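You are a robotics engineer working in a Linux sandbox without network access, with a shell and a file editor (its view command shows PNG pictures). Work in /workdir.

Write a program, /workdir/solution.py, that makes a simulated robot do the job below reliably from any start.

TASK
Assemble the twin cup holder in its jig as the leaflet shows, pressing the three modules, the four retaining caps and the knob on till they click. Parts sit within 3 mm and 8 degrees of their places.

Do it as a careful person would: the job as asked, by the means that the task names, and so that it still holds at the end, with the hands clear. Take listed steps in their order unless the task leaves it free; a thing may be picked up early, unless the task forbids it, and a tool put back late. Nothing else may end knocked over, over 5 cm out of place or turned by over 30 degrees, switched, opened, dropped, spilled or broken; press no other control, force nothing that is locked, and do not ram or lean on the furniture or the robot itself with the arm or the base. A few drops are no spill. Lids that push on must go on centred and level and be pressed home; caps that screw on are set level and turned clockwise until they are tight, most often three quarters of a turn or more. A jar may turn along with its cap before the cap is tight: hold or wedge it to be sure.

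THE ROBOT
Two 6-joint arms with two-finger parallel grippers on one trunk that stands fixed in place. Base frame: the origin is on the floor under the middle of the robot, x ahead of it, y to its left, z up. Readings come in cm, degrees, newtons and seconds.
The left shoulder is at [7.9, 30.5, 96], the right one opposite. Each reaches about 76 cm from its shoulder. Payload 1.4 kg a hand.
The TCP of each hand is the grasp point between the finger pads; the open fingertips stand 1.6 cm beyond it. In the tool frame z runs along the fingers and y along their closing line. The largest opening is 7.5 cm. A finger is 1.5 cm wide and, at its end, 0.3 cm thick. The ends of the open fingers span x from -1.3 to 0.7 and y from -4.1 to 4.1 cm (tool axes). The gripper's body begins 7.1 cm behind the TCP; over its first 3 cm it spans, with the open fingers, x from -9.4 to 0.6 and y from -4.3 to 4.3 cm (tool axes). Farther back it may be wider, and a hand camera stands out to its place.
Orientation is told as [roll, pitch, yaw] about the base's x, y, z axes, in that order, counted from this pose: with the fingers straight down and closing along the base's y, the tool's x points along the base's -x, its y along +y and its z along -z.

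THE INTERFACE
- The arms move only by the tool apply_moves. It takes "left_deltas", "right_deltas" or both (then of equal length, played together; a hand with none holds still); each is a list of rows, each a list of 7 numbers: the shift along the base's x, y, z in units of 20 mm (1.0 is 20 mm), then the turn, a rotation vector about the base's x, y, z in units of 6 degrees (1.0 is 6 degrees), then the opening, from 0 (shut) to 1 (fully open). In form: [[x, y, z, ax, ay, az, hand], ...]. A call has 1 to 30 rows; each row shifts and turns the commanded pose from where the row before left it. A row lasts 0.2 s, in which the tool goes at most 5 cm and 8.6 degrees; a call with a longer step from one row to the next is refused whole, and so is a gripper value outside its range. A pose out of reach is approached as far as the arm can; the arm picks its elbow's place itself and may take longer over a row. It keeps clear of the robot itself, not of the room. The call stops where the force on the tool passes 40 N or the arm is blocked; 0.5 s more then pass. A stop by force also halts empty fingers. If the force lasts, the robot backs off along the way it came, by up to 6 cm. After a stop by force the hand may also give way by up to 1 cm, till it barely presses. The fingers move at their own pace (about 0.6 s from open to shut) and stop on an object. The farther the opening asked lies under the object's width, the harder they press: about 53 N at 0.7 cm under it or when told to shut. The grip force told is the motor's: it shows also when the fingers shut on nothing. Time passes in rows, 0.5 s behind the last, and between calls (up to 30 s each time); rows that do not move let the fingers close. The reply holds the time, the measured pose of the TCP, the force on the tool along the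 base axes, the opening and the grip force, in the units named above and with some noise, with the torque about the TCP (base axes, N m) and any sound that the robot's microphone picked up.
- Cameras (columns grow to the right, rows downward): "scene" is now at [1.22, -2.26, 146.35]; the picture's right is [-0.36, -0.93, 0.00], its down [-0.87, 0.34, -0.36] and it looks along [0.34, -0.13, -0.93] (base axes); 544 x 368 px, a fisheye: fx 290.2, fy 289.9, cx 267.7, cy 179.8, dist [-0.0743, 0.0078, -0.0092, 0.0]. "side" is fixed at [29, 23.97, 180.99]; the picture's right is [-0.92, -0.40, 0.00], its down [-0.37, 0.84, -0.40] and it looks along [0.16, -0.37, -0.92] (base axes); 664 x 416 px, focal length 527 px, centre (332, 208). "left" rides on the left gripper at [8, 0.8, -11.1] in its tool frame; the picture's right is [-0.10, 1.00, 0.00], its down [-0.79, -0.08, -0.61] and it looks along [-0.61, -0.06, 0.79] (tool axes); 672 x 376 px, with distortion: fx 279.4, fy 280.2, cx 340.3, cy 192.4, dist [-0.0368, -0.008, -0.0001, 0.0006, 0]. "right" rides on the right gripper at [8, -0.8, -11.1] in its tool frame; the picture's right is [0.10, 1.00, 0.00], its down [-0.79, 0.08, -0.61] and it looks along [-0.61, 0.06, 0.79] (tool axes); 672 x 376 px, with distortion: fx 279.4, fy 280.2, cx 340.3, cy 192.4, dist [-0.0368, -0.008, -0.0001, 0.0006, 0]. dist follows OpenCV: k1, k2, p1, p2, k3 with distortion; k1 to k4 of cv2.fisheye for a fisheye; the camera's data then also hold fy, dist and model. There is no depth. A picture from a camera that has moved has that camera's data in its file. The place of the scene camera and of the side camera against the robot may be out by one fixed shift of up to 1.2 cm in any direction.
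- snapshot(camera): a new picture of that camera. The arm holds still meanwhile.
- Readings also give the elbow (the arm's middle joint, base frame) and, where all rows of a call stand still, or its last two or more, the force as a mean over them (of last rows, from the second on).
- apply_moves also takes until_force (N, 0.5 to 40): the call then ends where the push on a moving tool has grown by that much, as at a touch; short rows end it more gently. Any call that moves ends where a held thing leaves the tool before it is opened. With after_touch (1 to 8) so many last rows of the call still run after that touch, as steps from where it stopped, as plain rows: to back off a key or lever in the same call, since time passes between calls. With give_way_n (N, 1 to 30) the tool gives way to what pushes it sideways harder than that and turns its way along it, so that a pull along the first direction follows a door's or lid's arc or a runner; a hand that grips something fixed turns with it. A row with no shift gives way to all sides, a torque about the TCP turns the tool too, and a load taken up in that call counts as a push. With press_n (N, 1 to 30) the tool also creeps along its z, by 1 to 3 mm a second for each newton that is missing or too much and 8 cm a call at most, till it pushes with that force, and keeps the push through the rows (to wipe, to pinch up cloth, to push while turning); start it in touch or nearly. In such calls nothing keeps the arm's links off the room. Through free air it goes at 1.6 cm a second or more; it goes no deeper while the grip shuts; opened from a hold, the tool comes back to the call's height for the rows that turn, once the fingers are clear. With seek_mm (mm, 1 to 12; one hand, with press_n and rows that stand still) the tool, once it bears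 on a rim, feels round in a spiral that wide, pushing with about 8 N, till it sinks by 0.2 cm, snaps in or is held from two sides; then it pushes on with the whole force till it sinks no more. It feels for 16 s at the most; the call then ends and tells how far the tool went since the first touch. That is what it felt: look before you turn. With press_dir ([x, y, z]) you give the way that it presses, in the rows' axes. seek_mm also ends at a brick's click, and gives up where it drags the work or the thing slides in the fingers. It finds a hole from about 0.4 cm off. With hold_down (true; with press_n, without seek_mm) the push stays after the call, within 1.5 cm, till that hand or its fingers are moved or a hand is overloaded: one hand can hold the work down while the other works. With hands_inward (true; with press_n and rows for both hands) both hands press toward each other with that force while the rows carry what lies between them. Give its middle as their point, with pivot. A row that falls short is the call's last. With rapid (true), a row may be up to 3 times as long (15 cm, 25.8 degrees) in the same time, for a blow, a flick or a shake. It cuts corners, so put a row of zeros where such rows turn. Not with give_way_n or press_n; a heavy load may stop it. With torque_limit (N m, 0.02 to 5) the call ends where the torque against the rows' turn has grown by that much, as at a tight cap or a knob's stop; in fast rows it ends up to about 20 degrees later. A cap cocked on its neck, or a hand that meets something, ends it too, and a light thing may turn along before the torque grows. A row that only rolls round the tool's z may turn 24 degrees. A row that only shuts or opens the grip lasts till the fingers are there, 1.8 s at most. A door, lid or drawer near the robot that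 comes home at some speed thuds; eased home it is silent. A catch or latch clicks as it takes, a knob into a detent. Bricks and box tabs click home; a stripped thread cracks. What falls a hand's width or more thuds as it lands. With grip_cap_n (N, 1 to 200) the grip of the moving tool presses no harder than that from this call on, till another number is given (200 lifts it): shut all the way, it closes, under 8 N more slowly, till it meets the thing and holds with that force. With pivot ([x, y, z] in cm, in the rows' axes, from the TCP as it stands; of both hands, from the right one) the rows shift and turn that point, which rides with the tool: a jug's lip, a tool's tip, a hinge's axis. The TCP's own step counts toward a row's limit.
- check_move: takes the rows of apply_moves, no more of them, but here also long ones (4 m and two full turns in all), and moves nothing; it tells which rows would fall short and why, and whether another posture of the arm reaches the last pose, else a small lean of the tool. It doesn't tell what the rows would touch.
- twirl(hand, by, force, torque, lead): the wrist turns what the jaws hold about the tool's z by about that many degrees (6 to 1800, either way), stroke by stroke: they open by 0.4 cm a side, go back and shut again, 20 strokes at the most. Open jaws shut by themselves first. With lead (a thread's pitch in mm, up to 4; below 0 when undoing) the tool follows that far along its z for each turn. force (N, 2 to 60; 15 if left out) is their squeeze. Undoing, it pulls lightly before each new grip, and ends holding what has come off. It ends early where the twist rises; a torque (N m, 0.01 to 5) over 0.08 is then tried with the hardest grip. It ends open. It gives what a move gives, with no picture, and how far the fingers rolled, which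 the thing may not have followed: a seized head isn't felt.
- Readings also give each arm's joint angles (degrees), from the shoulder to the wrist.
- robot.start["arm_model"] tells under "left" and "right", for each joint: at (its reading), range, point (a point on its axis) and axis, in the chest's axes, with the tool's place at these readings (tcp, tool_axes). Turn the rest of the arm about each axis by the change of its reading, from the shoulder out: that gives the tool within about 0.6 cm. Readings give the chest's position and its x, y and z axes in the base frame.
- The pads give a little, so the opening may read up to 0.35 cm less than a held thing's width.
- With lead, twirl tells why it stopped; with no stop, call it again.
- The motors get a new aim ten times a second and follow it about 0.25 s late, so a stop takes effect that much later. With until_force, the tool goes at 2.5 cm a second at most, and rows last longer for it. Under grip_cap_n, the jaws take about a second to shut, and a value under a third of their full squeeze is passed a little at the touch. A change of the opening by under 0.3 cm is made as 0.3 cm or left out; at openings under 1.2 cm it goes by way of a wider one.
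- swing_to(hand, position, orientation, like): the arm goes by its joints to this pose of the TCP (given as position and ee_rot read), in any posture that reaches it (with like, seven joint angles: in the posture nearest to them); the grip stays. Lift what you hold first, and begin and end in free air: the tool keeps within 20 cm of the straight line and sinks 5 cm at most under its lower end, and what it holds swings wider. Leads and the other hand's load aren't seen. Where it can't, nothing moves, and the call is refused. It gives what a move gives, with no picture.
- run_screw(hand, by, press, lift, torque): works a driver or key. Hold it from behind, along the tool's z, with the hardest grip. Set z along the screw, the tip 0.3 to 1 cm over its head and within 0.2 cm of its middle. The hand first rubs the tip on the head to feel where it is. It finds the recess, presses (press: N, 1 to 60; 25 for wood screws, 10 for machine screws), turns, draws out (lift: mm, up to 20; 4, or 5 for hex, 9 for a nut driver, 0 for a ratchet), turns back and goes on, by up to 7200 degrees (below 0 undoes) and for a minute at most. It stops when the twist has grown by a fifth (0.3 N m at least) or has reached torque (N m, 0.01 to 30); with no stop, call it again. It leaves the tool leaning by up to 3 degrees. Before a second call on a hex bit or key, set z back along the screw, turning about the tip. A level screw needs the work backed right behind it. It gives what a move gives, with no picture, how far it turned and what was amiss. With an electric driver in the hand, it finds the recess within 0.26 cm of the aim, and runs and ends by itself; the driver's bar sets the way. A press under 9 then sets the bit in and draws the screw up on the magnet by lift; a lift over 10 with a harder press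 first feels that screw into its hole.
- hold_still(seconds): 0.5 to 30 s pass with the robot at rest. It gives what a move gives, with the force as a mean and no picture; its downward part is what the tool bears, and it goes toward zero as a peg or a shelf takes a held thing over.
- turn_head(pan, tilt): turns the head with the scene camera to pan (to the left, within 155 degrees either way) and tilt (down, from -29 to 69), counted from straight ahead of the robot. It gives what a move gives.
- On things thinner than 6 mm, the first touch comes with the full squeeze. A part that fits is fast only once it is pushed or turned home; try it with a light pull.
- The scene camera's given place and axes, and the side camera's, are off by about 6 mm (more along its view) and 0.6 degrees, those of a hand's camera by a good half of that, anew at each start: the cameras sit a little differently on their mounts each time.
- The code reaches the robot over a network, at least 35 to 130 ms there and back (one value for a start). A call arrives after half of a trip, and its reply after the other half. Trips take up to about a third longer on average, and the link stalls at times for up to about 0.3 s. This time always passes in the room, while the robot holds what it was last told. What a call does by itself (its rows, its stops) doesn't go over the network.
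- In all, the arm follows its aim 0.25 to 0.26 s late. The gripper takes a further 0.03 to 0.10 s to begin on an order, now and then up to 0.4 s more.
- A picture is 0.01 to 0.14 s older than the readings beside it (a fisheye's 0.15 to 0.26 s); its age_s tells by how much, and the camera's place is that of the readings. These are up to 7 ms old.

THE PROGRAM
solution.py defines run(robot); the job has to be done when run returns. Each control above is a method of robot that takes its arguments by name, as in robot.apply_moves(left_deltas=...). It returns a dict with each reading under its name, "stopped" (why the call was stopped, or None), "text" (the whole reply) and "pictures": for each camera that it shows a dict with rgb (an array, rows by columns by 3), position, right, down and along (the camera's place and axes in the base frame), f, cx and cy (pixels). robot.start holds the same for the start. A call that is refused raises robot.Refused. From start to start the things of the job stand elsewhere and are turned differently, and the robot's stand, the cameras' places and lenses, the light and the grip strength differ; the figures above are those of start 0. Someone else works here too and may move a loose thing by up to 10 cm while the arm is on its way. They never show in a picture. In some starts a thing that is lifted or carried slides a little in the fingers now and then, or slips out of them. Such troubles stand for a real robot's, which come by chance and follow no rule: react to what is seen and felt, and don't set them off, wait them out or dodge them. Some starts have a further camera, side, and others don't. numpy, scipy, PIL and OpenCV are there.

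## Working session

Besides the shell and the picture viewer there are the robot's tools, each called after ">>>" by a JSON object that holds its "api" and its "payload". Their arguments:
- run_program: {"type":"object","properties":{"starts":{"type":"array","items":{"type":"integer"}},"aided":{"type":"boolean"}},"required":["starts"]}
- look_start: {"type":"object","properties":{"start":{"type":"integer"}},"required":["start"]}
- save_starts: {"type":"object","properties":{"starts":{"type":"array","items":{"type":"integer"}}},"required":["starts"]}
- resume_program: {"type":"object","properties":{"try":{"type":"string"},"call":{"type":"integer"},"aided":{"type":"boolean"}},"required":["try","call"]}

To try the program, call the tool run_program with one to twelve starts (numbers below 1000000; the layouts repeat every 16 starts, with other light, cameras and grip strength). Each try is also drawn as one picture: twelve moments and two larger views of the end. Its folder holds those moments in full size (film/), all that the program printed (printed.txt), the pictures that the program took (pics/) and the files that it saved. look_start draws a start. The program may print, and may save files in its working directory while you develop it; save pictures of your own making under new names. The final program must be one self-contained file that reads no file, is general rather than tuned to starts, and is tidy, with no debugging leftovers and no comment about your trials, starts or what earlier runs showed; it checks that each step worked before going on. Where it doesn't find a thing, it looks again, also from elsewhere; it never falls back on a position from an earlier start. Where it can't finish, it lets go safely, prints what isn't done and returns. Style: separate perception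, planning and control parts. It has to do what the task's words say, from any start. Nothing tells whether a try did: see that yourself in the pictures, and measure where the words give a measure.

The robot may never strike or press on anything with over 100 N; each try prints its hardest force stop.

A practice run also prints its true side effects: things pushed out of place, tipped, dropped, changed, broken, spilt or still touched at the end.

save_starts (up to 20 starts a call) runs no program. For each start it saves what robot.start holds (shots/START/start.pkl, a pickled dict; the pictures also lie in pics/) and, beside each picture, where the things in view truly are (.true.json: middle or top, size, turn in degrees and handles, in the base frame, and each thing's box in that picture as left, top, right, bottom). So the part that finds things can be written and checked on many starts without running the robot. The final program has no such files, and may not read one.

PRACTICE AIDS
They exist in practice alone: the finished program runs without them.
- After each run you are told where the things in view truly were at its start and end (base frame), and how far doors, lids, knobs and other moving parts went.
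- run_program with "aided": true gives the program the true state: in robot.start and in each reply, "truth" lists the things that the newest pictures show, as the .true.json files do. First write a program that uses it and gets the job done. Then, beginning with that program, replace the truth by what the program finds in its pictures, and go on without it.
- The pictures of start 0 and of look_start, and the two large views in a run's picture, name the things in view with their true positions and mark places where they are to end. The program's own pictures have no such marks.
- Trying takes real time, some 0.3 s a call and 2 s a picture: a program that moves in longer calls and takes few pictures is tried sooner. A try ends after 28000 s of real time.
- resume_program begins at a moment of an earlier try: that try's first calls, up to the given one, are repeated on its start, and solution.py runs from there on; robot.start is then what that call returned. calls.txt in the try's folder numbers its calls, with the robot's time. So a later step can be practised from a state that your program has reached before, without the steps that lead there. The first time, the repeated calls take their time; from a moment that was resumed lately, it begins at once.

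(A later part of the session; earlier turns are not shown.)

View /tmp/m0.png

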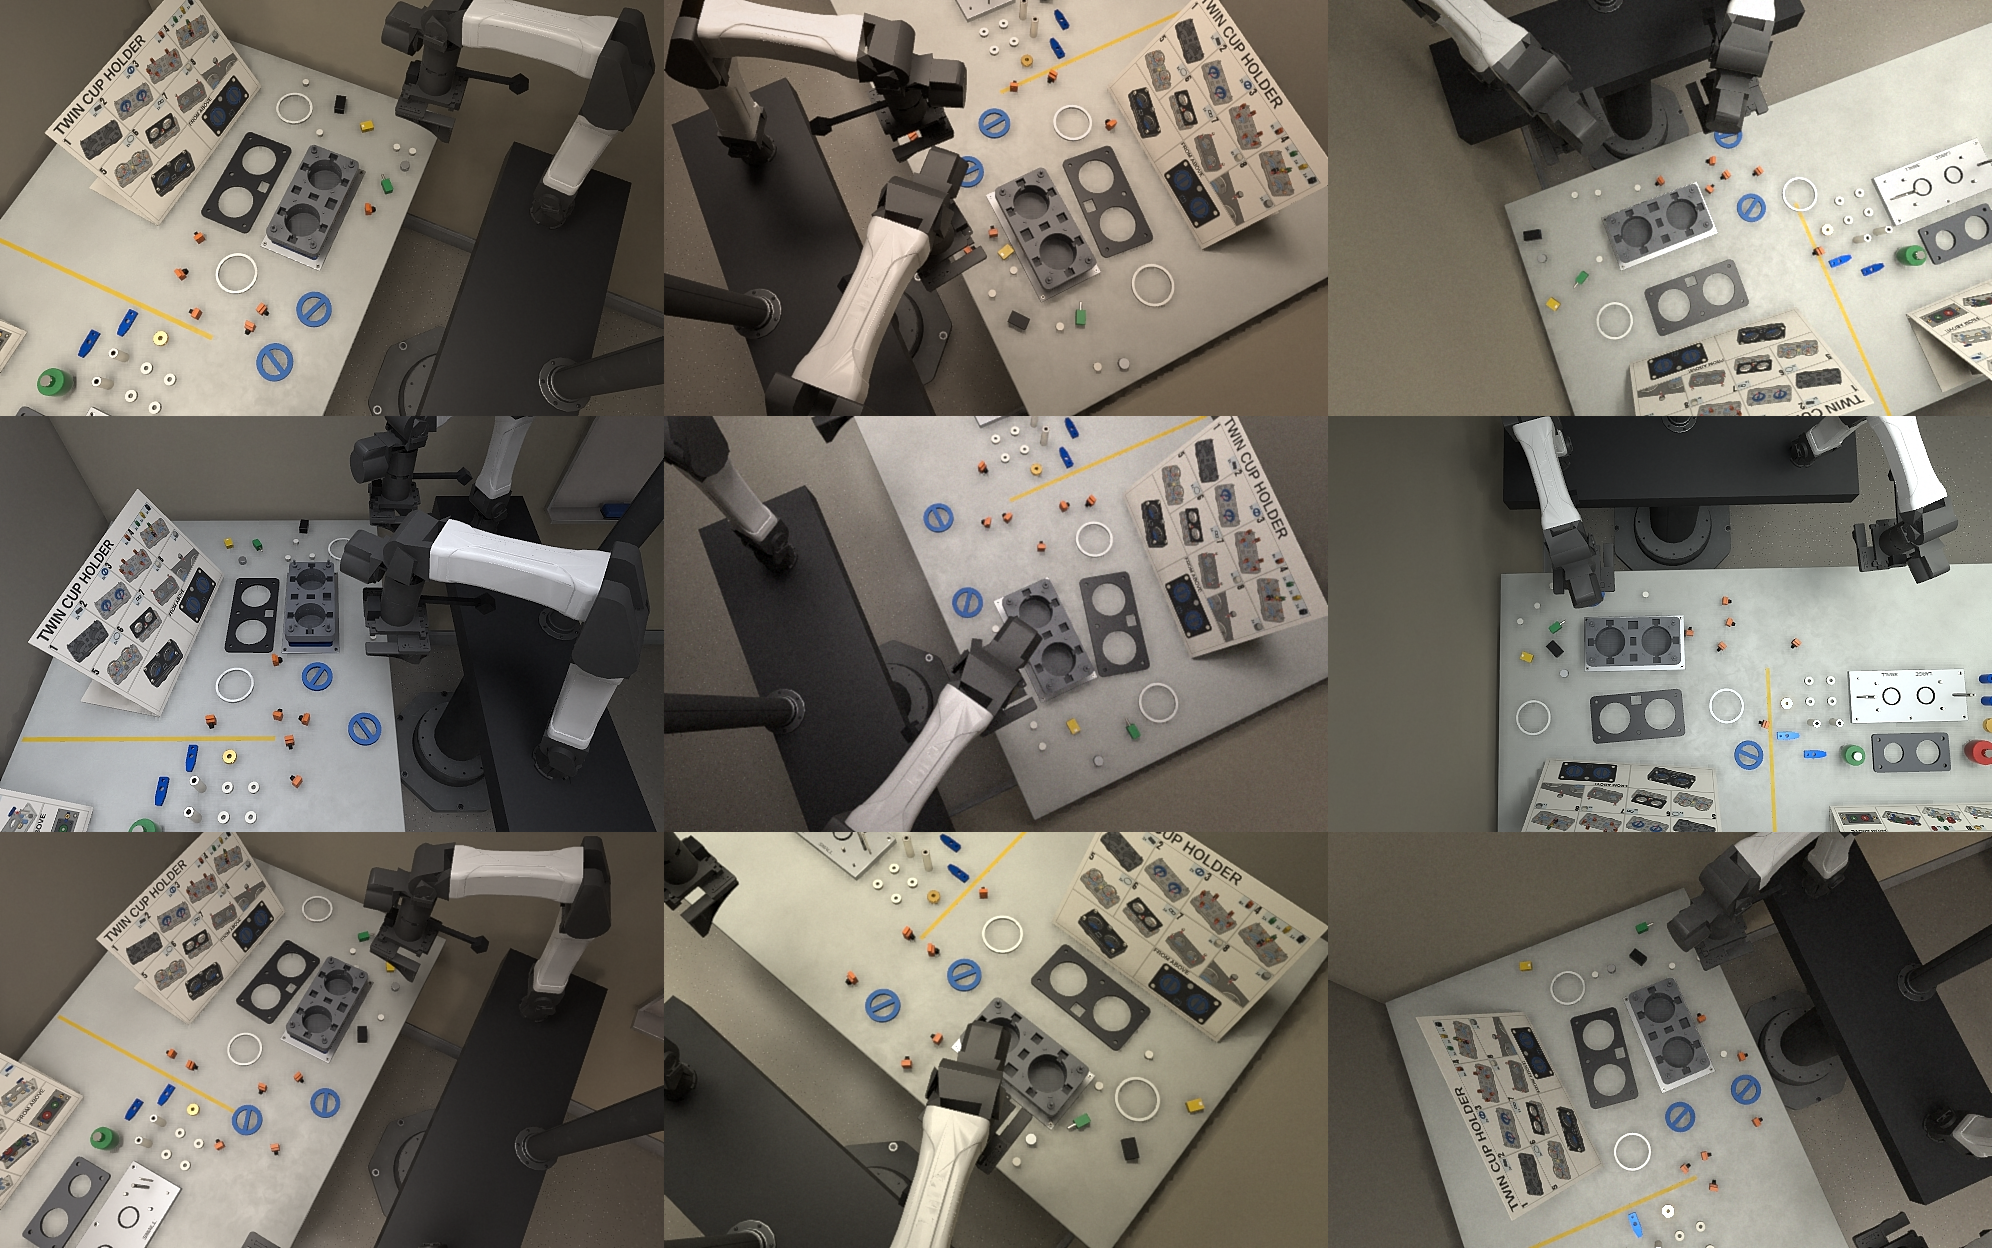

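View /tmp/m1.png

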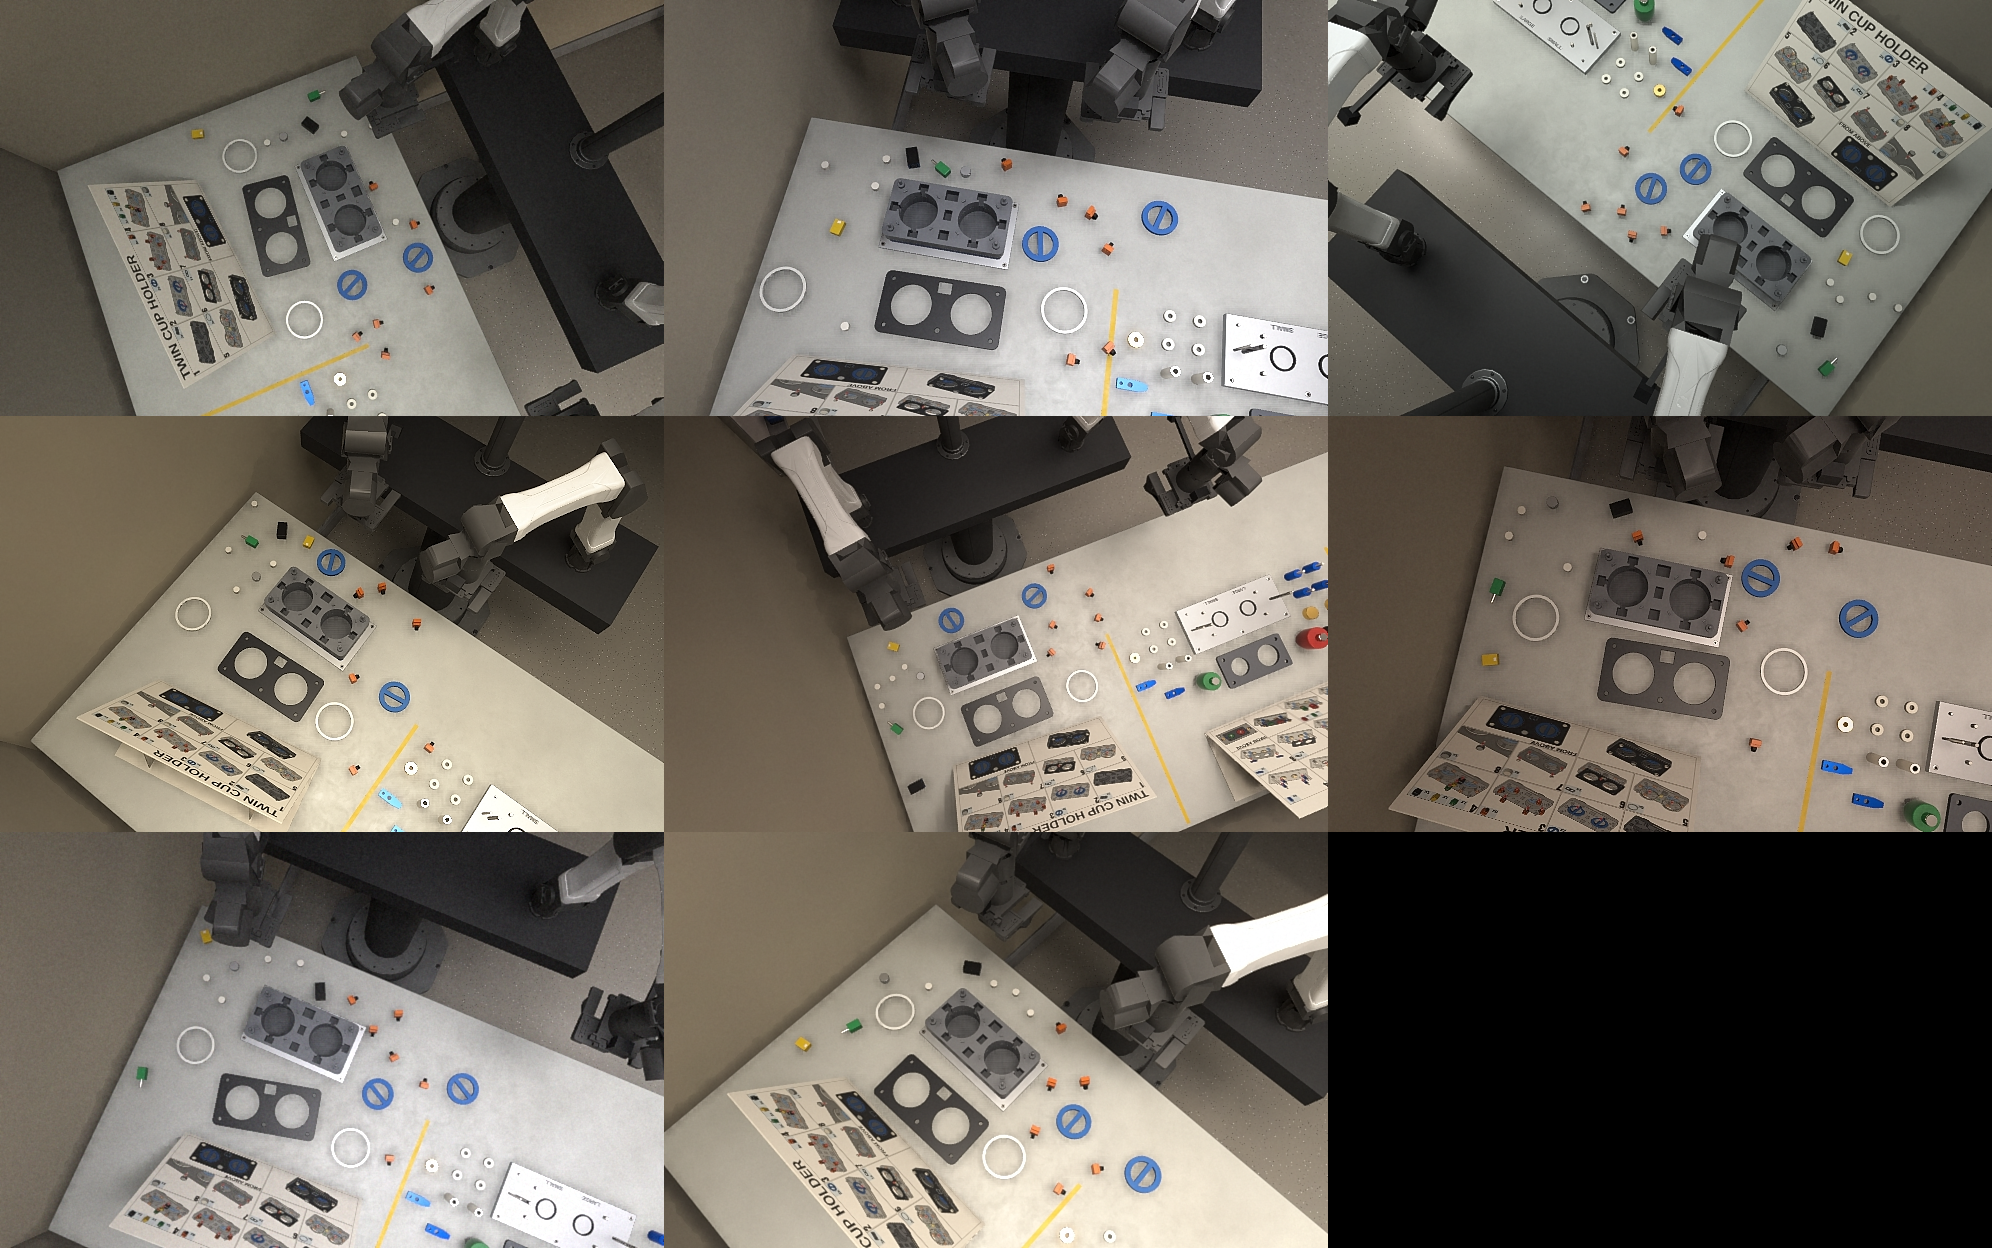

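```bash
mkdir -p /workdir/dev; cd /workdir; python3 - <<'E'
import json,glob,pickle,numpy as np
from collections import defaultdict
D=defaultdict(list)
for s in range(16):
    T={}
    for f in glob.glob(f'/workdir/shots/{s}/pics/*.true.json'):
        for t in json.load(open(f))['things']:
            T[(t['name'],tuple(t['centre']))]=t
    for t in T.values():
        c=np.array(t['centre'])
        dl=np.hypot(c[0]-6,c[1]-30); dr=np.hypot(c[0]-6,c[1]+30)
        D[t['name']].append((s,c[0],c[1],round(dl),round(dr),t['yaw'],t['foot_top_z'][0],t['tilt'],t['foot_top_z'][1]))
for n,L in D.items():
    A=np.array(L)
    print(n,len(L),'x',A[:,1].min(),A[:,1].max(),'y',A[:,2].min(),A[:,2].max(),'z',set(A[:,6]),set(A[:,7]),set(A[:,8]))
    L.sort(key=lambda r:-min(r[3],r[4]))
    print('   ',' '.join(f"s{r[0]}({r[1]:.0f},{r[2]:.0f})L{r[3]}R{r[4]}y{r[5]:.0f}" for r in L[:16]))
for s in (0,1,5):
    d=pickle.load(open(f'/workdir/shots/{s}/start.pkl','rb'))
    for c,p in d['pictures'].items(): print(s,c,p['f'],p['cx'],p['cy'],p.get('dist'),p['rgb'].shape,p['position'])
E
```

```text
blue well mat 32 x 35.1 79.1 y -23.5 30.8 z {np.float64(74.0)} {np.float64(0.0)} {np.float64(74.9)}
    s5(79,16)L75R86y156 s10(57,-2)L61R58y-90 s7(57,8)L55R64y-117 s8(56,7)L55R62y-65 s14(57,14)L53R67y-29 s11(55,14)L52R66y7 s2(55,15)L51R67y34 s9(51,6)L51R58y-81 s10(48,2)L50R53y110 s3(49,7)L49R56y-32 s6(54,22)L49R71y-161 s1(53,20)L48R68y-85 s15(49,12)L47R60y-89 s13(43,5)L45R51y-12 s0(41,3)L44R48y157 s14(48,31)L42R74y-30
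white light ring 32 x 41.9 71.4 y -43.2 28.0 z {np.float64(74.0)} {np.float64(0.0)} {np.float64(74.8)}
    s4(71,9)L69R76y-94 s7(69,8)L67R74y-116 s10(68,-5)L71R67y-99 s10(71,-43)L98R67y-94 s11(68,6)L67R72y178 s8(69,10)L66R75y-169 s12(68,9)L66R73y-98 s14(70,12)L66R77y-75 s1(68,12)L65R75y-90 s3(68,9)L65R73y-82 s5(67,10)L64R73y-88 s9(69,-41)L95R64y-107 s5(69,-38)L93R63y156 s6(68,-39)L93R63y-164 s8(69,-33)L89R63y-81 s2(68,-26)L83R62y-137
orange grip finger 96 x 34.8 79.3 y -21.6 35.8 z {np.float64(74.0)} {np.float64(0.0)} {np.float64(76.9)}
    s6(79,16)L75R87y-174 s1(76,8)L73R79y-80 s0(70,-1)L71R70y152 s13(74,10)L70R79y-179 s4(74,17)L69R83y16 s7(74,18)L69R83y-137 s11(74,16)L69R82y-23 s6(72,16)L68R81y11 s9(72,15)L68R80y-94 s0(69,7)L67R73y62 s3(71,18)L66R81y-83 s5(71,19)L66R82y69 s2(71,26)L65R85y95 s1(69,24)L64R83y29 s4(69,19)L64R80y-178 s9(69,21)L64R81y-127
black trim bezel 16 x 65.1 70.1 y -22.8 -5.5 z {np.float64(74.0)} {np.float64(0.0)} {np.float64(74.8)}
    s2(70,-6)L73R68y-92 s14(69,-8)L74R67y-77 s7(70,-14)L78R66y-91 s5(69,-12)L76R65y-86 s11(68,-13)L76R65y-86 s1(66,-7)L71R64y-96 s9(67,-11)L73R64y-89 s15(67,-11)L74R64y-88 s4(66,-11)L73R63y75 s8(67,-13)L75R63y-98 s10(69,-23)L82R63y-91 s12(67,-12)L74R63y-90 s13(65,-8)L71R63y-88 s0(67,-18)L77R62y-90 s3(65,-12)L72R62y-91 s6(66,-14)L74R62y-96
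black charger module 16 x 35.4 76.3 y -44.4 -3.0 z {np.float64(74.0)} {np.float64(90.0)} {np.float64(76.0)}
    s12(76,-42)L101R71y-175 s0(56,-44)L89R52y15 s3(53,-43)L87R49y-7 s5(52,-33)L77R46y-48 s7(50,-39)L82R45y140 s8(50,-33)L77R44y29 s10(47,-44)L85R43y113 s14(40,-8)L51R41y-65 s4(36,-3)L44R40y148 s6(40,-10)L52R39y28 s2(42,-37)L76R36y168 s1(38,-22)L61R33y-143 s9(38,-23)L62R32y110 s15(38,-28)L66R32y-147 s11(37,-34)L71R31y-58 s13(35,-23)L61R30y29
yellow lamp module 16 x 35.4 76.8 y -43.5 -7.8 z {np.float64(74.0)} {np.float64(90.0)} {np.float64(75.4)}
    s8(77,-42)L101R72y-16 s15(77,-41)L100R72y-80 s3(75,-36)L96R69y113 s13(68,-40)L94R63y-73 s7(65,-44)L94R61y145 s10(62,-40)L90R57y-171 s2(59,-38)L86R54y-146 s5(54,-40)L84R49y68 s9(55,-34)L81R49y-10 s0(48,-41)L83R43y-141 s1(42,-8)L52R42y-59 s4(48,-28)L71R42y93 s6(42,-31)L71R36y120 s12(39,-35)L73R34y51 s14(38,-37)L75R33y42 s11(35,-26)L64R30y-167
green dimmer module 16 x 38.2 74.0 y -50.8 -17.0 z {np.float64(74.0)} {np.float64(90.0)} {np.float64(75.8)}
    s14(74,-37)L95R68y18 s15(67,-36)L90R62y-16 s3(66,-35)L89R60y122 s12(60,-42)L90R55y-147 s4(59,-33)L82R53y94 s13(56,-42)L88R51y-8 s2(56,-30)L78R50y-59 s6(51,-37)L81R46y-135 s1(50,-26)L71R44y59 s7(48,-28)L72R42y157 s8(45,-40)L80R41y-177 s10(42,-51)L88R41y-10 s5(46,-32)L73R40y124 s11(44,-39)L79R39y-85 s9(39,-17)L57R35y-122 s0(38,-29)L67R32y-49
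silver dimmer knob 16 x 35.8 70.2 y -41.1 -11.7 z {np.float64(74.0)} {np.float64(0.0)} {np.float64(75.5)}
    s3(70,-30)L88R64y156 s5(58,-30)L79R52y120 s8(57,-33)L81R51y-70 s15(54,-40)L85R49y-88 s1(52,-38)L82R47y-86 s11(51,-31)L76R45y-82 s4(49,-36)L79R44y-2 s12(50,-31)L75R44y63 s2(48,-37)L79R42y-10 s9(39,-12)L53R38y-23 s14(42,-28)L69R36y164 s7(40,-23)L63R34y148 s10(38,-41)L78R34y168 s6(38,-26)L65R32y71 s13(37,-36)L73R32y-117 s0(36,-35)L71R30y-1
white retaining cap 16 x 35.0 73.4 y -55.3 -4.0 z {np.float64(74.0)} {np.float64(0.0)} {np.float64(75.2)}
    s9(73,-28)L89R67y120 s10(61,-55)L101R60y118 s7(56,-27)L76R50y-100 s12(53,-44)L88R49y-12 s6(50,-27)L72R44y-178 s13(48,-30)L74R43y14 s15(48,-32)L75R42y93 s2(40,-9)L52R40y55 s1(45,-26)L68R39y121 s3(35,-4)L45R39y125 s4(40,-13)L55R38y90 s5(38,-9)L51R38y-24 s14(38,-22)L61R33y130 s11(35,-44)L80R32y19 s0(36,-39)L75R31y57 s8(36,-27)L65R30y17
0 scene 290.2 267.7 179.8 [-0.0743  0.0078 -0.0092  0.    ] (368, 544, 3) [  1.22  -2.26 146.35]
0 right 279.4 340.3 192.4 [-0.0368 -0.008  -0.0001  0.0006  0.    ] (376, 672, 3) [ 21.45 -34.93 110.06]
0 left 279.4 340.3 192.4 [-0.0368 -0.008  -0.0001  0.0006  0.    ] (376, 672, 3) [ 22.87  38.39 110.32]
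0 side 526.6 332.0 208.0 None (416, 664, 3) [ 29.    23.97 180.99]
1 scene 290.2 267.7 179.8 [-0.0743  0.0078 -0.0092  0.    ] (368, 544, 3) [  5.11  -2.45 150.79]
1 right 279.4 340.3 192.4 [-0.0368 -0.008  -0.0001  0.0006  0.    ] (376, 672, 3) [ 18.08  -8.73 110.04]
1 left 279.4 340.3 192.4 [-0.0368 -0.008  -0.0001  0.0006  0.    ] (376, 672, 3) [ 22.25  14.67 110.2 ]
1 side 516.2 332.0 208.0 None (416, 664, 3) [ 29.61 -25.83 179.95]
5 scene 290.2 267.7 179.8 [-0.0743  0.0078 -0.0092  0.    ] (368, 544, 3) [  4.02  -0.55 148.58]
5 right 279.4 340.3 192.4 [-0.0368 -0.008  -0.0001  0.0006  0.    ] (376, 672, 3) [ 25.17 -22.23 110.11]
5 left 279.4 340.3 192.4 [-0.0368 -0.008  -0.0001  0.0006  0.    ] (376, 672, 3) [ 21.4   42.11 109.92]
5 side 571.5 332.0 208.0 None (416, 664, 3) [ 62.92  -6.04 219.88]
```

```bash
cd /workdir; cat > solution.py <<'E'
import os, time, pickle, numpy as np
from scipy.spatial.transform import Rotation as Rot
R0=np.diag([-1.,1.,-1.])
def rpy2R(r): return Rot.from_euler('xyz',r,degrees=True).as_matrix()@R0
def run(robot):
    print(os.getcwd(), os.listdir('.'), os.path.exists('/workdir/dev'), os.cpu_count())
    print([m for m in dir(robot) if not m.startswith('_')])
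    log=[]
    def show(tag,r,h='right'):
        print(tag, r['t'], r[h+'_position'], r[h+'_ee_rot'], r[h+'_joint angles'], r[h+'_wrist_force'], r['stopped'], list(r['pictures']) if 'pictures' in r else None, round(time.time()-t0,1))
        log.append((tag,r))
    t0=time.time()
    r=robot.apply_moves(right_deltas=[[0,0,0,0,0,0,1]]); show('still',r); print(r['text']); print(r.keys())
    r=robot.apply_moves(right_deltas=[[1,1,0,0,0,0,1]]*3); show('mv',r)
    for i in range(3):
        r=robot.apply_moves(right_deltas=[[0,0,0,0,0,0,1]]); show('still',r)
    print(robot.check_move(right_deltas=[[10,0,-5,0,0,0,1]]))
    for tag,p,o in [('a',[42,-19,90],[0,0,0]),('b',[46,-24,86],[0,0,0]),('c',[46,-14,86],[0,0,0]),
                    ('d',[49,-19,90],[-35,0,90]),('d',[49,-19,90],[0,35,90]),('e',[49,-24,85],[0,35,90]),('f',[49,-15,85],[0,35,90]),
                    ('leaf',[60,-25,100],[0,-40,0]),('leaf',[60,-12,100],[0,-40,0]),('leaf',[66,-25,92],[0,-50,0]),('leaf',[66,-12,92],[0,-50,0])]:
        try:
            r=robot.swing_to(hand='right',position=p,orientation=o); show(tag,r)
            r=robot.snapshot(camera='right'); show('snap',r)
        except robot.Refused as e: print('refused',tag,e)
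    print(r['text'])
    pickle.dump(log,open('log.pkl','wb'))
E
```

```text
(no output)
```

>>> {"api": "run_program", "payload": {"starts": [0], "aided": true}}

```text
start 0: the program crashed; ended at 5 s after 8 calls; force stops 0; side effects: none; picture: runs/002_start0/film.png
truly, at the start (base frame, cm): blue well mat middle [41.3, 3.1, 74.4], turned 157.0 degrees; white light ring middle [59.1, 2.6, 74.4], turned 18.0 degrees; blue well mat middle [44.0, 15.5, 74.4], turned 63.0 degrees; white light ring middle [65.6, -39.3, 74.4], turned 86.0 degrees; orange grip finger middle [38.9, -21.6, 75.4], turned 28.0 degrees; orange grip finger middle [69.2, 7.1, 75.4], turned 62.0 degrees; orange grip finger middle [51.4, 11.9, 75.4], turned -92.0 degrees; orange grip finger middle [70.3, -1.2, 75.4], turned 152.0 degrees; orange grip finger middle [50.3, 7.5, 75.4], turned -14.0 degrees; orange grip finger middle [62.9, 13.5, 75.4], turned 179.0 degrees; black trim bezel middle [67.0, -17.5, 74.4], turned -90.0 degrees; black charger module middle [55.8, -44.2, 75.0], turned 15.0 degrees; yellow lamp module middle [47.7, -41.3, 74.7], turned -141.0 degrees; green dimmer module middle [38.2, -29.1, 74.9], turned -49.0 degrees; silver dimmer knob middle [35.8, -34.9, 74.7], turned -1.0 degrees; white retaining cap middle [35.6, -39.1, 74.6], turned 57.0 degrees
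truly, at the end (base frame, cm): blue well mat middle [41.3, 3.1, 74.4], turned 157.0 degrees; white light ring middle [59.1, 2.6, 74.4], turned 18.0 degrees; blue well mat middle [44.0, 15.5, 74.4], turned 63.0 degrees; white light ring middle [65.6, -39.3, 74.4], turned 86.0 degrees; orange grip finger middle [38.9, -21.6, 75.4], turned 28.0 degrees; orange grip finger middle [69.2, 7.1, 75.4], turned 62.0 degrees; orange grip finger middle [51.4, 11.9, 75.4], turned -92.0 degrees; orange grip finger middle [70.3, -1.2, 75.4], turned 152.0 degrees; orange grip finger middle [50.3, 7.5, 75.4], turned -14.0 degrees; orange grip finger middle [62.9, 13.5, 75.4], turned 179.0 degrees; black trim bezel middle [67.0, -17.5, 74.4], turned -90.0 degrees; black charger module middle [55.8, -44.2, 75.0], turned 15.0 degrees; yellow lamp module middle [47.7, -41.3, 74.7], turned -141.0 degrees; green dimmer module middle [38.2, -29.1, 74.9], turned -49.0 degrees; silver dimmer knob middle [35.8, -34.9, 74.7], turned -1.0 degrees; white retaining cap middle [35.6, -39.1, 74.6], turned 57.0 degrees
 [74.0, 74.8]}, {'name': 'orange grip finger', 'centre': [38.9, -21.6, 75.4], 'size': [2.3, 1.8, 2.9], 'yaw': 28.0, 'tilt': 0, 'foot_top_z': [74.0, 76.9]}, {'name': 'orange grip finger', 'centre': [69.2, 7.1, 75.4], 'size': [2.3, 1.8, 2.9], 'yaw': 62.0, 'tilt': 0, 'foot_top_z': [74.0, 76.9]}, {'name': 'orange grip finger', 'centre': [51.4, 11.9, 75.4], 'size': [2.3, 1.8, 2.9], 'yaw': -92.0, 'tilt': 0, 'foot_top_z': [74.0, 76.9]}, {'name': 'orange grip finger', 'centre': [70.3, -1.2, 75.4], 'size': [2.3, 1.8, 2.9], 'yaw': 152.0, 'tilt': 0, 'foot_top_z': [74.0, 76.9]}, {'name': 'orange grip finger', 'centre': [50.3, 7.5, 75.4], 'size': [2.3, 1.8, 2.9], 'yaw': -14.0, 'tilt': 0, 'foot_top_z':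 [74.0, 76.9]}, {'name': 'orange grip finger', 'centre': [62.9, 13.5, 75.4], 'size': [2.3, 1.8, 2.9], 'yaw': 179.0, 'tilt': 0, 'foot_top_z': [74.0, 76.9]}, {'name': 'black trim bezel', 'centre': [67.0, -17.5, 74.4], 'size': [23.2, 11.8, 0.8], 'yaw': -90.0, 'tilt': 0, 'foot_top_z': [74.0, 74.8]}, {'name': 'black charger module', 'centre': [55.8, -44.2, 75.0], 'size': [2.4, 2.0, 4.0], 'yaw': 15.0, 'tilt': 90, 'foot_top_z': [74.0, 76.0]}, {'name': 'yellow lamp module', 'centre': [47.7, -41.3, 74.7], 'size': [1.4, 2.0, 2.9], 'yaw': -141.0, 'tilt': 90, 'foot_top_z': [74.0, 75.4]}, {'name': 'green dimmer module', 'centre': [38.2, -29.1, 74.9], 'size': [1.8, 1.8, 4.6], 'yaw': -49.0, 'tilt': 90, 'foot_top_z': [74.0, 75.8]}, {'name': 'silver dimmer knob', 'centre': [35.8, -34.9, 74.7], 'size': [2.1, 2.1, 1.5], 'yaw': -1.0, 'tilt': 0, 'foot_top_z': [74.0, 75.5]}, {'name': 'white retaining cap', 'centre': [35.6, -39.1, 74.6], 'size': [1.6, 1.6, 1.2], 'yaw': 57.0, 'tilt': 0, 'foot_top_z': [74.0, 75.2]}], 'pictures': {}}
a 5.3 [40.71, -19.17, 89.72] [-0.2, 2.5, 2.0] [15.5, 34.1, 0.0, 79.6, 68.7, 89.6, 13.5] [-5.4, -1.7, -1.0] None [] 5.2
Traceback (most recent call last):
  File "solution.py", line 23, in run
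    r=robot.snapshot(camera='right'); show('snap',r)
                                      ~~~~^^^^^^^^^^
  File "solution.py", line 10, in show
    print(tag, r['t'], r[h+'_position'], r[h+'_ee_rot'], r[h+'_joint angles'], r[h+'_wrist_force'], r['stopped'], list(r['pictures']) if 'pictures' in r else None, round(time.time()-t0,1))
               ~^^^^^
KeyError: 't'
```

```bash
cd /workdir; ls runs runs/002_start0 runs/002_start0/*/; cut -c1-260 runs/002_start0/printed.txt | head -50; cat runs/002_start0/calls.txt | cut -c1-200
```

```text
runs:
002_start0

runs/002_start0:
calls.txt
film
film.png
pics
printed.txt
solution.py

runs/002_start0/film/:
00_0s.png
01_0s.png
02_0s.png
03_5s.png
04_5s.png
05_5s.png
06_5s.png
07_5s.png
08_5s.png
09_5s.png
10_5s.png
11_5s.png

runs/002_start0/pics/:
000_left.json
000_left.png
000_right.json
000_right.png
000_scene.json
000_scene.png
000_side.json
000_side.png
009_right.json
009_right.png
/workdir/runs/002_start0 ['.link', 'solution.py', 'printed.txt', 'pics'] True 2
['Refused', 'start']
still 0.8 [29.47, -33.84, 99.01] [0.4, -0.4, 1.1] [-8.0, 1.7, 0.0, 100.4, 77.5, 89.5, -9.1] [-0.9, -0.4, 0.1] None [] 0.8
t: 0.8
left_position: [30.68, 37.7, 99.01]
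left_ee_rot: [0.1, 1.2, 0.9]
left_wrist_force: [0.8, 0.2, -0.6]
left_mean force: [-0.1, -0.08, 0.11]
left_ft_torque: [-0.02, 0.01, 0.03]
left_width: 7.5
left_finger_force: 0.1
left_joint angles: [-14.7, 7.3, 0.0, 94.7, 79.1, 90.4, -13.9]
left_elbow: [11.19, 31.4, 122.2]
right_position: [29.47, -33.84, 99.01]
right_ee_rot: [0.4, -0.4, 1.1]
right_wrist_force: [-0.9, -0.4, 0.1]
right_mean force: [-0.29, -0.05, -0.27]
right_ft_torque: [0.02, -0.02, 0.01]
right_width: 7.5
right_finger_force: 0.0
right_joint angles: [-8.0, 1.7, 0.0, 100.4, 77.5, 89.5, -9.1]
right_elbow: [8.81, -30.4, 122.39]
right joints allow a turn about the tool's z of: [130.0, -110.0]
chest position: [-0.0, 0.01, 96.0]
chest axes: [[1.0, 0.0, 0.0], [0.0, 1.0, 0.0], [0.0, 0.0, 1.0]]
head pan, tilt: [-21.2, 68.8]
dict_keys(['stopped', 'text', 't', 'left_position', 'left_ee_rot', 'left_wrist_force', 'left_mean force', 'left_ft_torque', 'left_width', 'left_finger_force', 'left_joint angles', 'left_elbow', 'right_position', 'right_ee_rot', 'right_wrist_force', 'right_mean
mv 2.0 [35.54, -28.05, 98.93] [0.8, -1.6, 2.2] [3.2, 13.5, 0.0, 87.1, 77.9, 89.3, 1.0] [-3.1, -0.4, -1.8] None [] 1.9
still 2.7 [35.32, -27.99, 99.03] [0.8, -1.0, 1.5] [3.2, 13.5, 0.0, 86.9, 78.5, 89.3, 1.7] [-3.9, -0.9, -3.0] None [] 2.7
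still 3.5 [35.33, -27.98, 99.03] [0.8, -1.0, 1.5] [3.2, 13.5, 0.0, 86.9, 78.5, 89.3, 1.8] [-3.7, -1.2, -1.9] None [] 3.4
still 4.2 [35.33, -27.98, 99.04] [0.8, -1.0, 1.5] [3.2, 13.5, 0.0, 86.9, 78.5, 89.3, 1.8] [-3.5, -0.4, -2.6] None [] 4.1
{'stopped': None, 'text': 'right hand would fall short: row 1 (row 1: joint 4 at its end (1 is at the shoulder); short by 5.1 cm and 0.0 degrees; no clear posture reaches the last pose from here; it does with the tool turned by [11.0, -10.0, 0.0] degrees about
a 5.3 [40.71, -19.17, 89.72] [-0.2, 2.5, 2.0] [15.5, 34.1, 0.0, 79.6, 68.7, 89.6, 13.5] [-5.4, -1.7, -1.0] None [] 5.2
Traceback (most recent call last):
  File "solution.py", line 23, in run
    r=robot.snapshot(camera='right'); show('snap',r)
                                      ~~~~^^^^^^^^^^
  File "solution.py", line 10, in show
    print(tag, r['t'], r[h+'_position'], r[h+'_ee_rot'], r[h+'_joint angles'], r[h+'_wrist_force'], r['stopped'], list(r['pictures']) if 'pictures' in r else None, round(time.time()-t0,1))
               ~^^^^^
KeyError: 't'
1 0.8 s apply_moves
2 2.0 s apply_moves
3 2.7 s apply_moves
4 3.5 s apply_moves
5 4.2 s apply_moves
6 4.3 s check_move
7 5.3 s swing_to
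8 5.3 s snapshot
```

```bash
cd /workdir; cat > dev/rec.py <<'E'
"""Development wrapper: records every call and reply to log.pkl."""
import pickle, time, atexit
class Rec:
    def __init__(s, robot):
        s._r=robot; s.start=robot.start; s.Refused=robot.Refused; s.log=[('start',{},robot.start,0.0)]; s.t0=time.time()
        s.f=open('log.pkl','wb'); pickle.dump(s.log[0],s.f); s.n=0
    def __getattr__(s,name):
        fn=getattr(s._r,name)
        def call(**kw):
            s.n+=1
            r=fn(**kw)
            q=dict(r)
            pickle.dump((name,kw,q,time.time()-s.t0),s.f); s.f.flush()
            return r
        return call
    def note(s,tag,**kw):
        pickle.dump(('note:'+tag,kw,{},time.time()-s.t0),s.f); s.f.flush()
def load(path):
    out=[]
    with open(path+'/log.pkl','rb') as f:
        while True:
            try: out.append(pickle.load(f))
            except (EOFError,pickle.UnpicklingError): return out
E
cat > solution.py <<'E'
import sys; sys.path.insert(0,'/workdir/dev')
import os, time, pickle, numpy as np
from rec import Rec
def run(robot):
    robot=Rec(robot)
    def go(h,p,o,cams):
        try:
            r=robot.swing_to(hand=h,position=p,orientation=o)
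            r=robot.hold_still(seconds=0.5)
            print(h,p,o,r['t'],r[h+'_position'], r[h+'_ee_rot'], r[h+'_joint angles'], r['stopped'])
            for c in cams: s=robot.snapshot(camera=c)
        except robot.Refused as e: print('refused',p,o,str(e)[:80])
    for p,o in [([42,-19,90],[0,0,0]),([46,-24,86],[0,0,0]),([46,-14,86],[0,0,0]),
                    ([49,-19,90],[0,35,90]),([49,-24,85],[0,35,90]),([49,-15,85],[0,35,90]),
                    ([60,-25,100],[0,-40,0]),([60,-12,100],[0,-40,0]),([68,-25,92],[0,-50,0]),([66,-12,92],[0,-50,0])]:
        go('right',p,o,['right'])
    # look at the hands with each other's cameras
    go('right',[35,-8,100],[0,0,0],[])
    go('left',[35,18,112],[0,-35,-90],['left','side'])
    go('right',[35,-8,100],[0,0,-90],['left'])
    go('right',[35,-12,100],[0,0,90],['left'])
    robot.turn_head(pan=0,tilt=45)
    robot.snapshot(camera='scene')
E
```

```text
(no output)
```

>>> {"api": "run_program", "payload": {"starts": [0], "aided": true}}

```text
start 0: the program ran to its end; ended at 24 s after 35 calls; force stops 0; side effects: none; picture: runs/003_start0/film.png
truly, at the start (base frame, cm): blue well mat middle [41.3, 3.1, 74.4], turned 157.0 degrees; white light ring middle [59.1, 2.6, 74.4], turned 18.0 degrees; blue well mat middle [44.0, 15.5, 74.4], turned 63.0 degrees; white light ring middle [65.6, -39.3, 74.4], turned 86.0 degrees; orange grip finger middle [38.9, -21.6, 75.4], turned 28.0 degrees; orange grip finger middle [69.2, 7.1, 75.4], turned 62.0 degrees; orange grip finger middle [51.4, 11.9, 75.4], turned -92.0 degrees; orange grip finger middle [70.3, -1.2, 75.4], turned 152.0 degrees; orange grip finger middle [50.3, 7.5, 75.4], turned -14.0 degrees; orange grip finger middle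 [62.9, 13.5, 75.4], turned 179.0 degrees; black trim bezel middle [67.0, -17.5, 74.4], turned -90.0 degrees; black charger module middle [55.8, -44.2, 75.0], turned 15.0 degrees; yellow lamp module middle [47.7, -41.3, 74.7], turned -141.0 degrees; green dimmer module middle [38.2, -29.1, 74.9], turned -49.0 degrees; silver dimmer knob middle [35.8, -34.9, 74.7], turned -1.0 degrees; white retaining cap middle [35.6, -39.1, 74.6], turned 57.0 degrees
truly, at the end (base frame, cm): blue well mat middle [41.3, 3.1, 74.4], turned 157.0 degrees; white light ring middle [59.1, 2.6, 74.4], turned 18.0 degrees; blue well mat middle [44.0, 15.5, 74.4], turned 63.0 degrees; white light ring middle [65.6, -39.3, 74.4], turned 86.0 degrees; orange grip finger middle [38.9, -21.6, 75.4], turned 28.0 degrees; orange grip finger middle [69.2, 7.1, 75.4], turned 62.0 degrees; orange grip finger middle [51.4, 11.9, 75.4], turned -92.0 degrees; orange grip finger middle [70.3, -1.2, 75.4], turned 152.0 degrees; orange grip finger middle [50.3, 7.5, 75.4], turned -14.0 degrees; orange grip finger middle [62.9, 13.5, 75.4], turned 179.0 degrees; black trim bezel middle [67.0, -17.5, 74.4], turned -90.0 degrees; black charger module middle [55.8, -44.2, 75.0], turned 15.0 degrees; yellow lamp module middle [47.7, -41.3, 74.7], turned -141.0 degrees; green dimmer module middle [38.2, -29.1, 74.9], turned -49.0 degrees; silver dimmer knob middle [35.8, -34.9, 74.7], turned -1.0 degrees; white retaining cap middle [35.6, -39.1, 74.6], turned 57.0 degrees
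right [42, -19, 90] [0, 0, 0] 2.2 [41.47, -18.81, 90.05] [0.2, 0.7, 1.2] [15.6, 34.0, 0.0, 78.6, 68.0, 89.6, 14.4] None
right [46, -24, 86] [0, 0, 0] 4.2 [45.38, -24.19, 86.2] [0.0, 0.9, -0.9] [7.4, 42.6, 0.0, 73.2, 65.1, 89.9, 8.3] None
right [46, -14, 86] [0, 0, 0] 6.2 [46.0, -13.74, 86.57] [0.6, -1.0, 1.2] [20.1, 48.6, 0.0, 61.5, 68.8, 89.8, 19.0] None
refused [49, -19, 90] [0, 35, 90] it found no way there; nothing moved
right [49, -24, 85] [0, 35, 90] 8.7 [48.96, -23.92, 85.41] [-1.3, 33.7, 88.1] [23.8, 58.1, 0.0, 59.5, 77.3, 120.7, -60.6] None
refused [49, -15, 85] [0, 35, 90] it found no way there; nothing moved
right [60, -25, 100] [0, -40, 0] 11.0 [59.86, -25.59, 101.16] [-1.1, -40.9, 0.6] [5.7, 34.3, 0.0, 59.4, 45.7, 94.5, 3.9] None
right [60, -12, 100] [0, -40, 0] 13.1 [59.93, -11.71, 100.99] [0.7, -41.3, 0.7] [21.3, 45.7, 0.0, 40.4, 54.3, 102.7, 15.7] None
right [68, -25, 92] [0, -50, 0] 15.4 [67.99, -25.26, 92.67] [0.4, -50.0, -1.4] [5.3, 47.7, 0.0, 61.3, 21.1, 94.7, 4.3] None
right [66, -12, 92] [0, -50, 0] 17.4 [65.94, -11.8, 93.15] [0.7, -51.2, 0.4] [19.8, 49.4, 0.0, 57.5, 23.5, 104.3, 12.4] None
right [35, -8, 100] [0, 0, 0] 19.7 [36.1, -7.23, 100.49] [1.8, -4.0, 0.9] [33.8, 29.4, 0.0, 61.1, 85.1, 90.7, 32.8] None
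refused [35, 18, 112] [0, -35, -90] it found no way there; nothing moved
refused [35, -8, 100] [0, 0, -90] it found no way there; nothing moved
right [35, -12, 100] [0, 0, 90] 22.2 [35.14, -12.26, 99.67] [0.8, 1.2, 89.1] [37.4, 22.7, 0.0, 73.7, 85.0, 90.5, -51.7] None
```

```bash
cd /workdir; ls runs/003_start0/pics/*.png; cat > dev/mosaic.py <<'E'
import sys
from PIL import Image, ImageDraw
def mosaic(files,out,cols=2,scale=1.0,rot=False,crop=None):
    ims=[Image.open(f).convert('RGB') for f in files]
    if crop: ims=[i.crop(crop) for i in ims]
    if rot: ims=[i.rotate(180) for i in ims]
    w=int(max(i.width for i in ims)*scale); h=int(max(i.height for i in ims)*scale)
    M=Image.new('RGB',(w*cols,h*((len(ims)+cols-1)//cols)))
    for k,i in enumerate(ims):
        i=i.resize((int(i.width*scale),int(i.height*scale)),Image.LANCZOS)
        ImageDraw.Draw(i).text((3,3),files[k].split('/')[-1],fill=(255,255,0))
        M.paste(i,((k%cols)*w,(k//cols)*h))
    M.save(out)
if __name__=='__main__':
    import argparse
    a=argparse.ArgumentParser(); a.add_argument('files',nargs='+'); a.add_argument('-o',default='/tmp/a.png'); a.add_argument('-c',type=int,default=2); a.add_argument('-s',type=float,default=1); a.add_argument('-r',action='store_true'); a.add_argument('--crop',type=int,nargs=4)
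    a=a.parse_args(); mosaic(a.files,a.o,a.c,a.s,a.r,a.crop)
E
F=($(ls runs/003_start0/pics/*_right.png)); python3 dev/mosaic.py ${F[@]:1:4} -s 1.4 -r -o /tmp/a.png;  python3 dev/mosaic.py ${F[@]:5:4} -s 1.4 -r -o /tmp/b.png
```

```text
runs/003_start0/pics/000_left.png
runs/003_start0/pics/000_right.png
runs/003_start0/pics/000_scene.png
runs/003_start0/pics/000_side.png
runs/003_start0/pics/003_right.png
runs/003_start0/pics/006_right.png
runs/003_start0/pics/010_right.png
runs/003_start0/pics/014_right.png
runs/003_start0/pics/019_right.png
runs/003_start0/pics/022_right.png
runs/003_start0/pics/025_right.png
runs/003_start0/pics/029_right.png
runs/003_start0/pics/037_left.png
runs/003_start0/pics/039_scene.png
```

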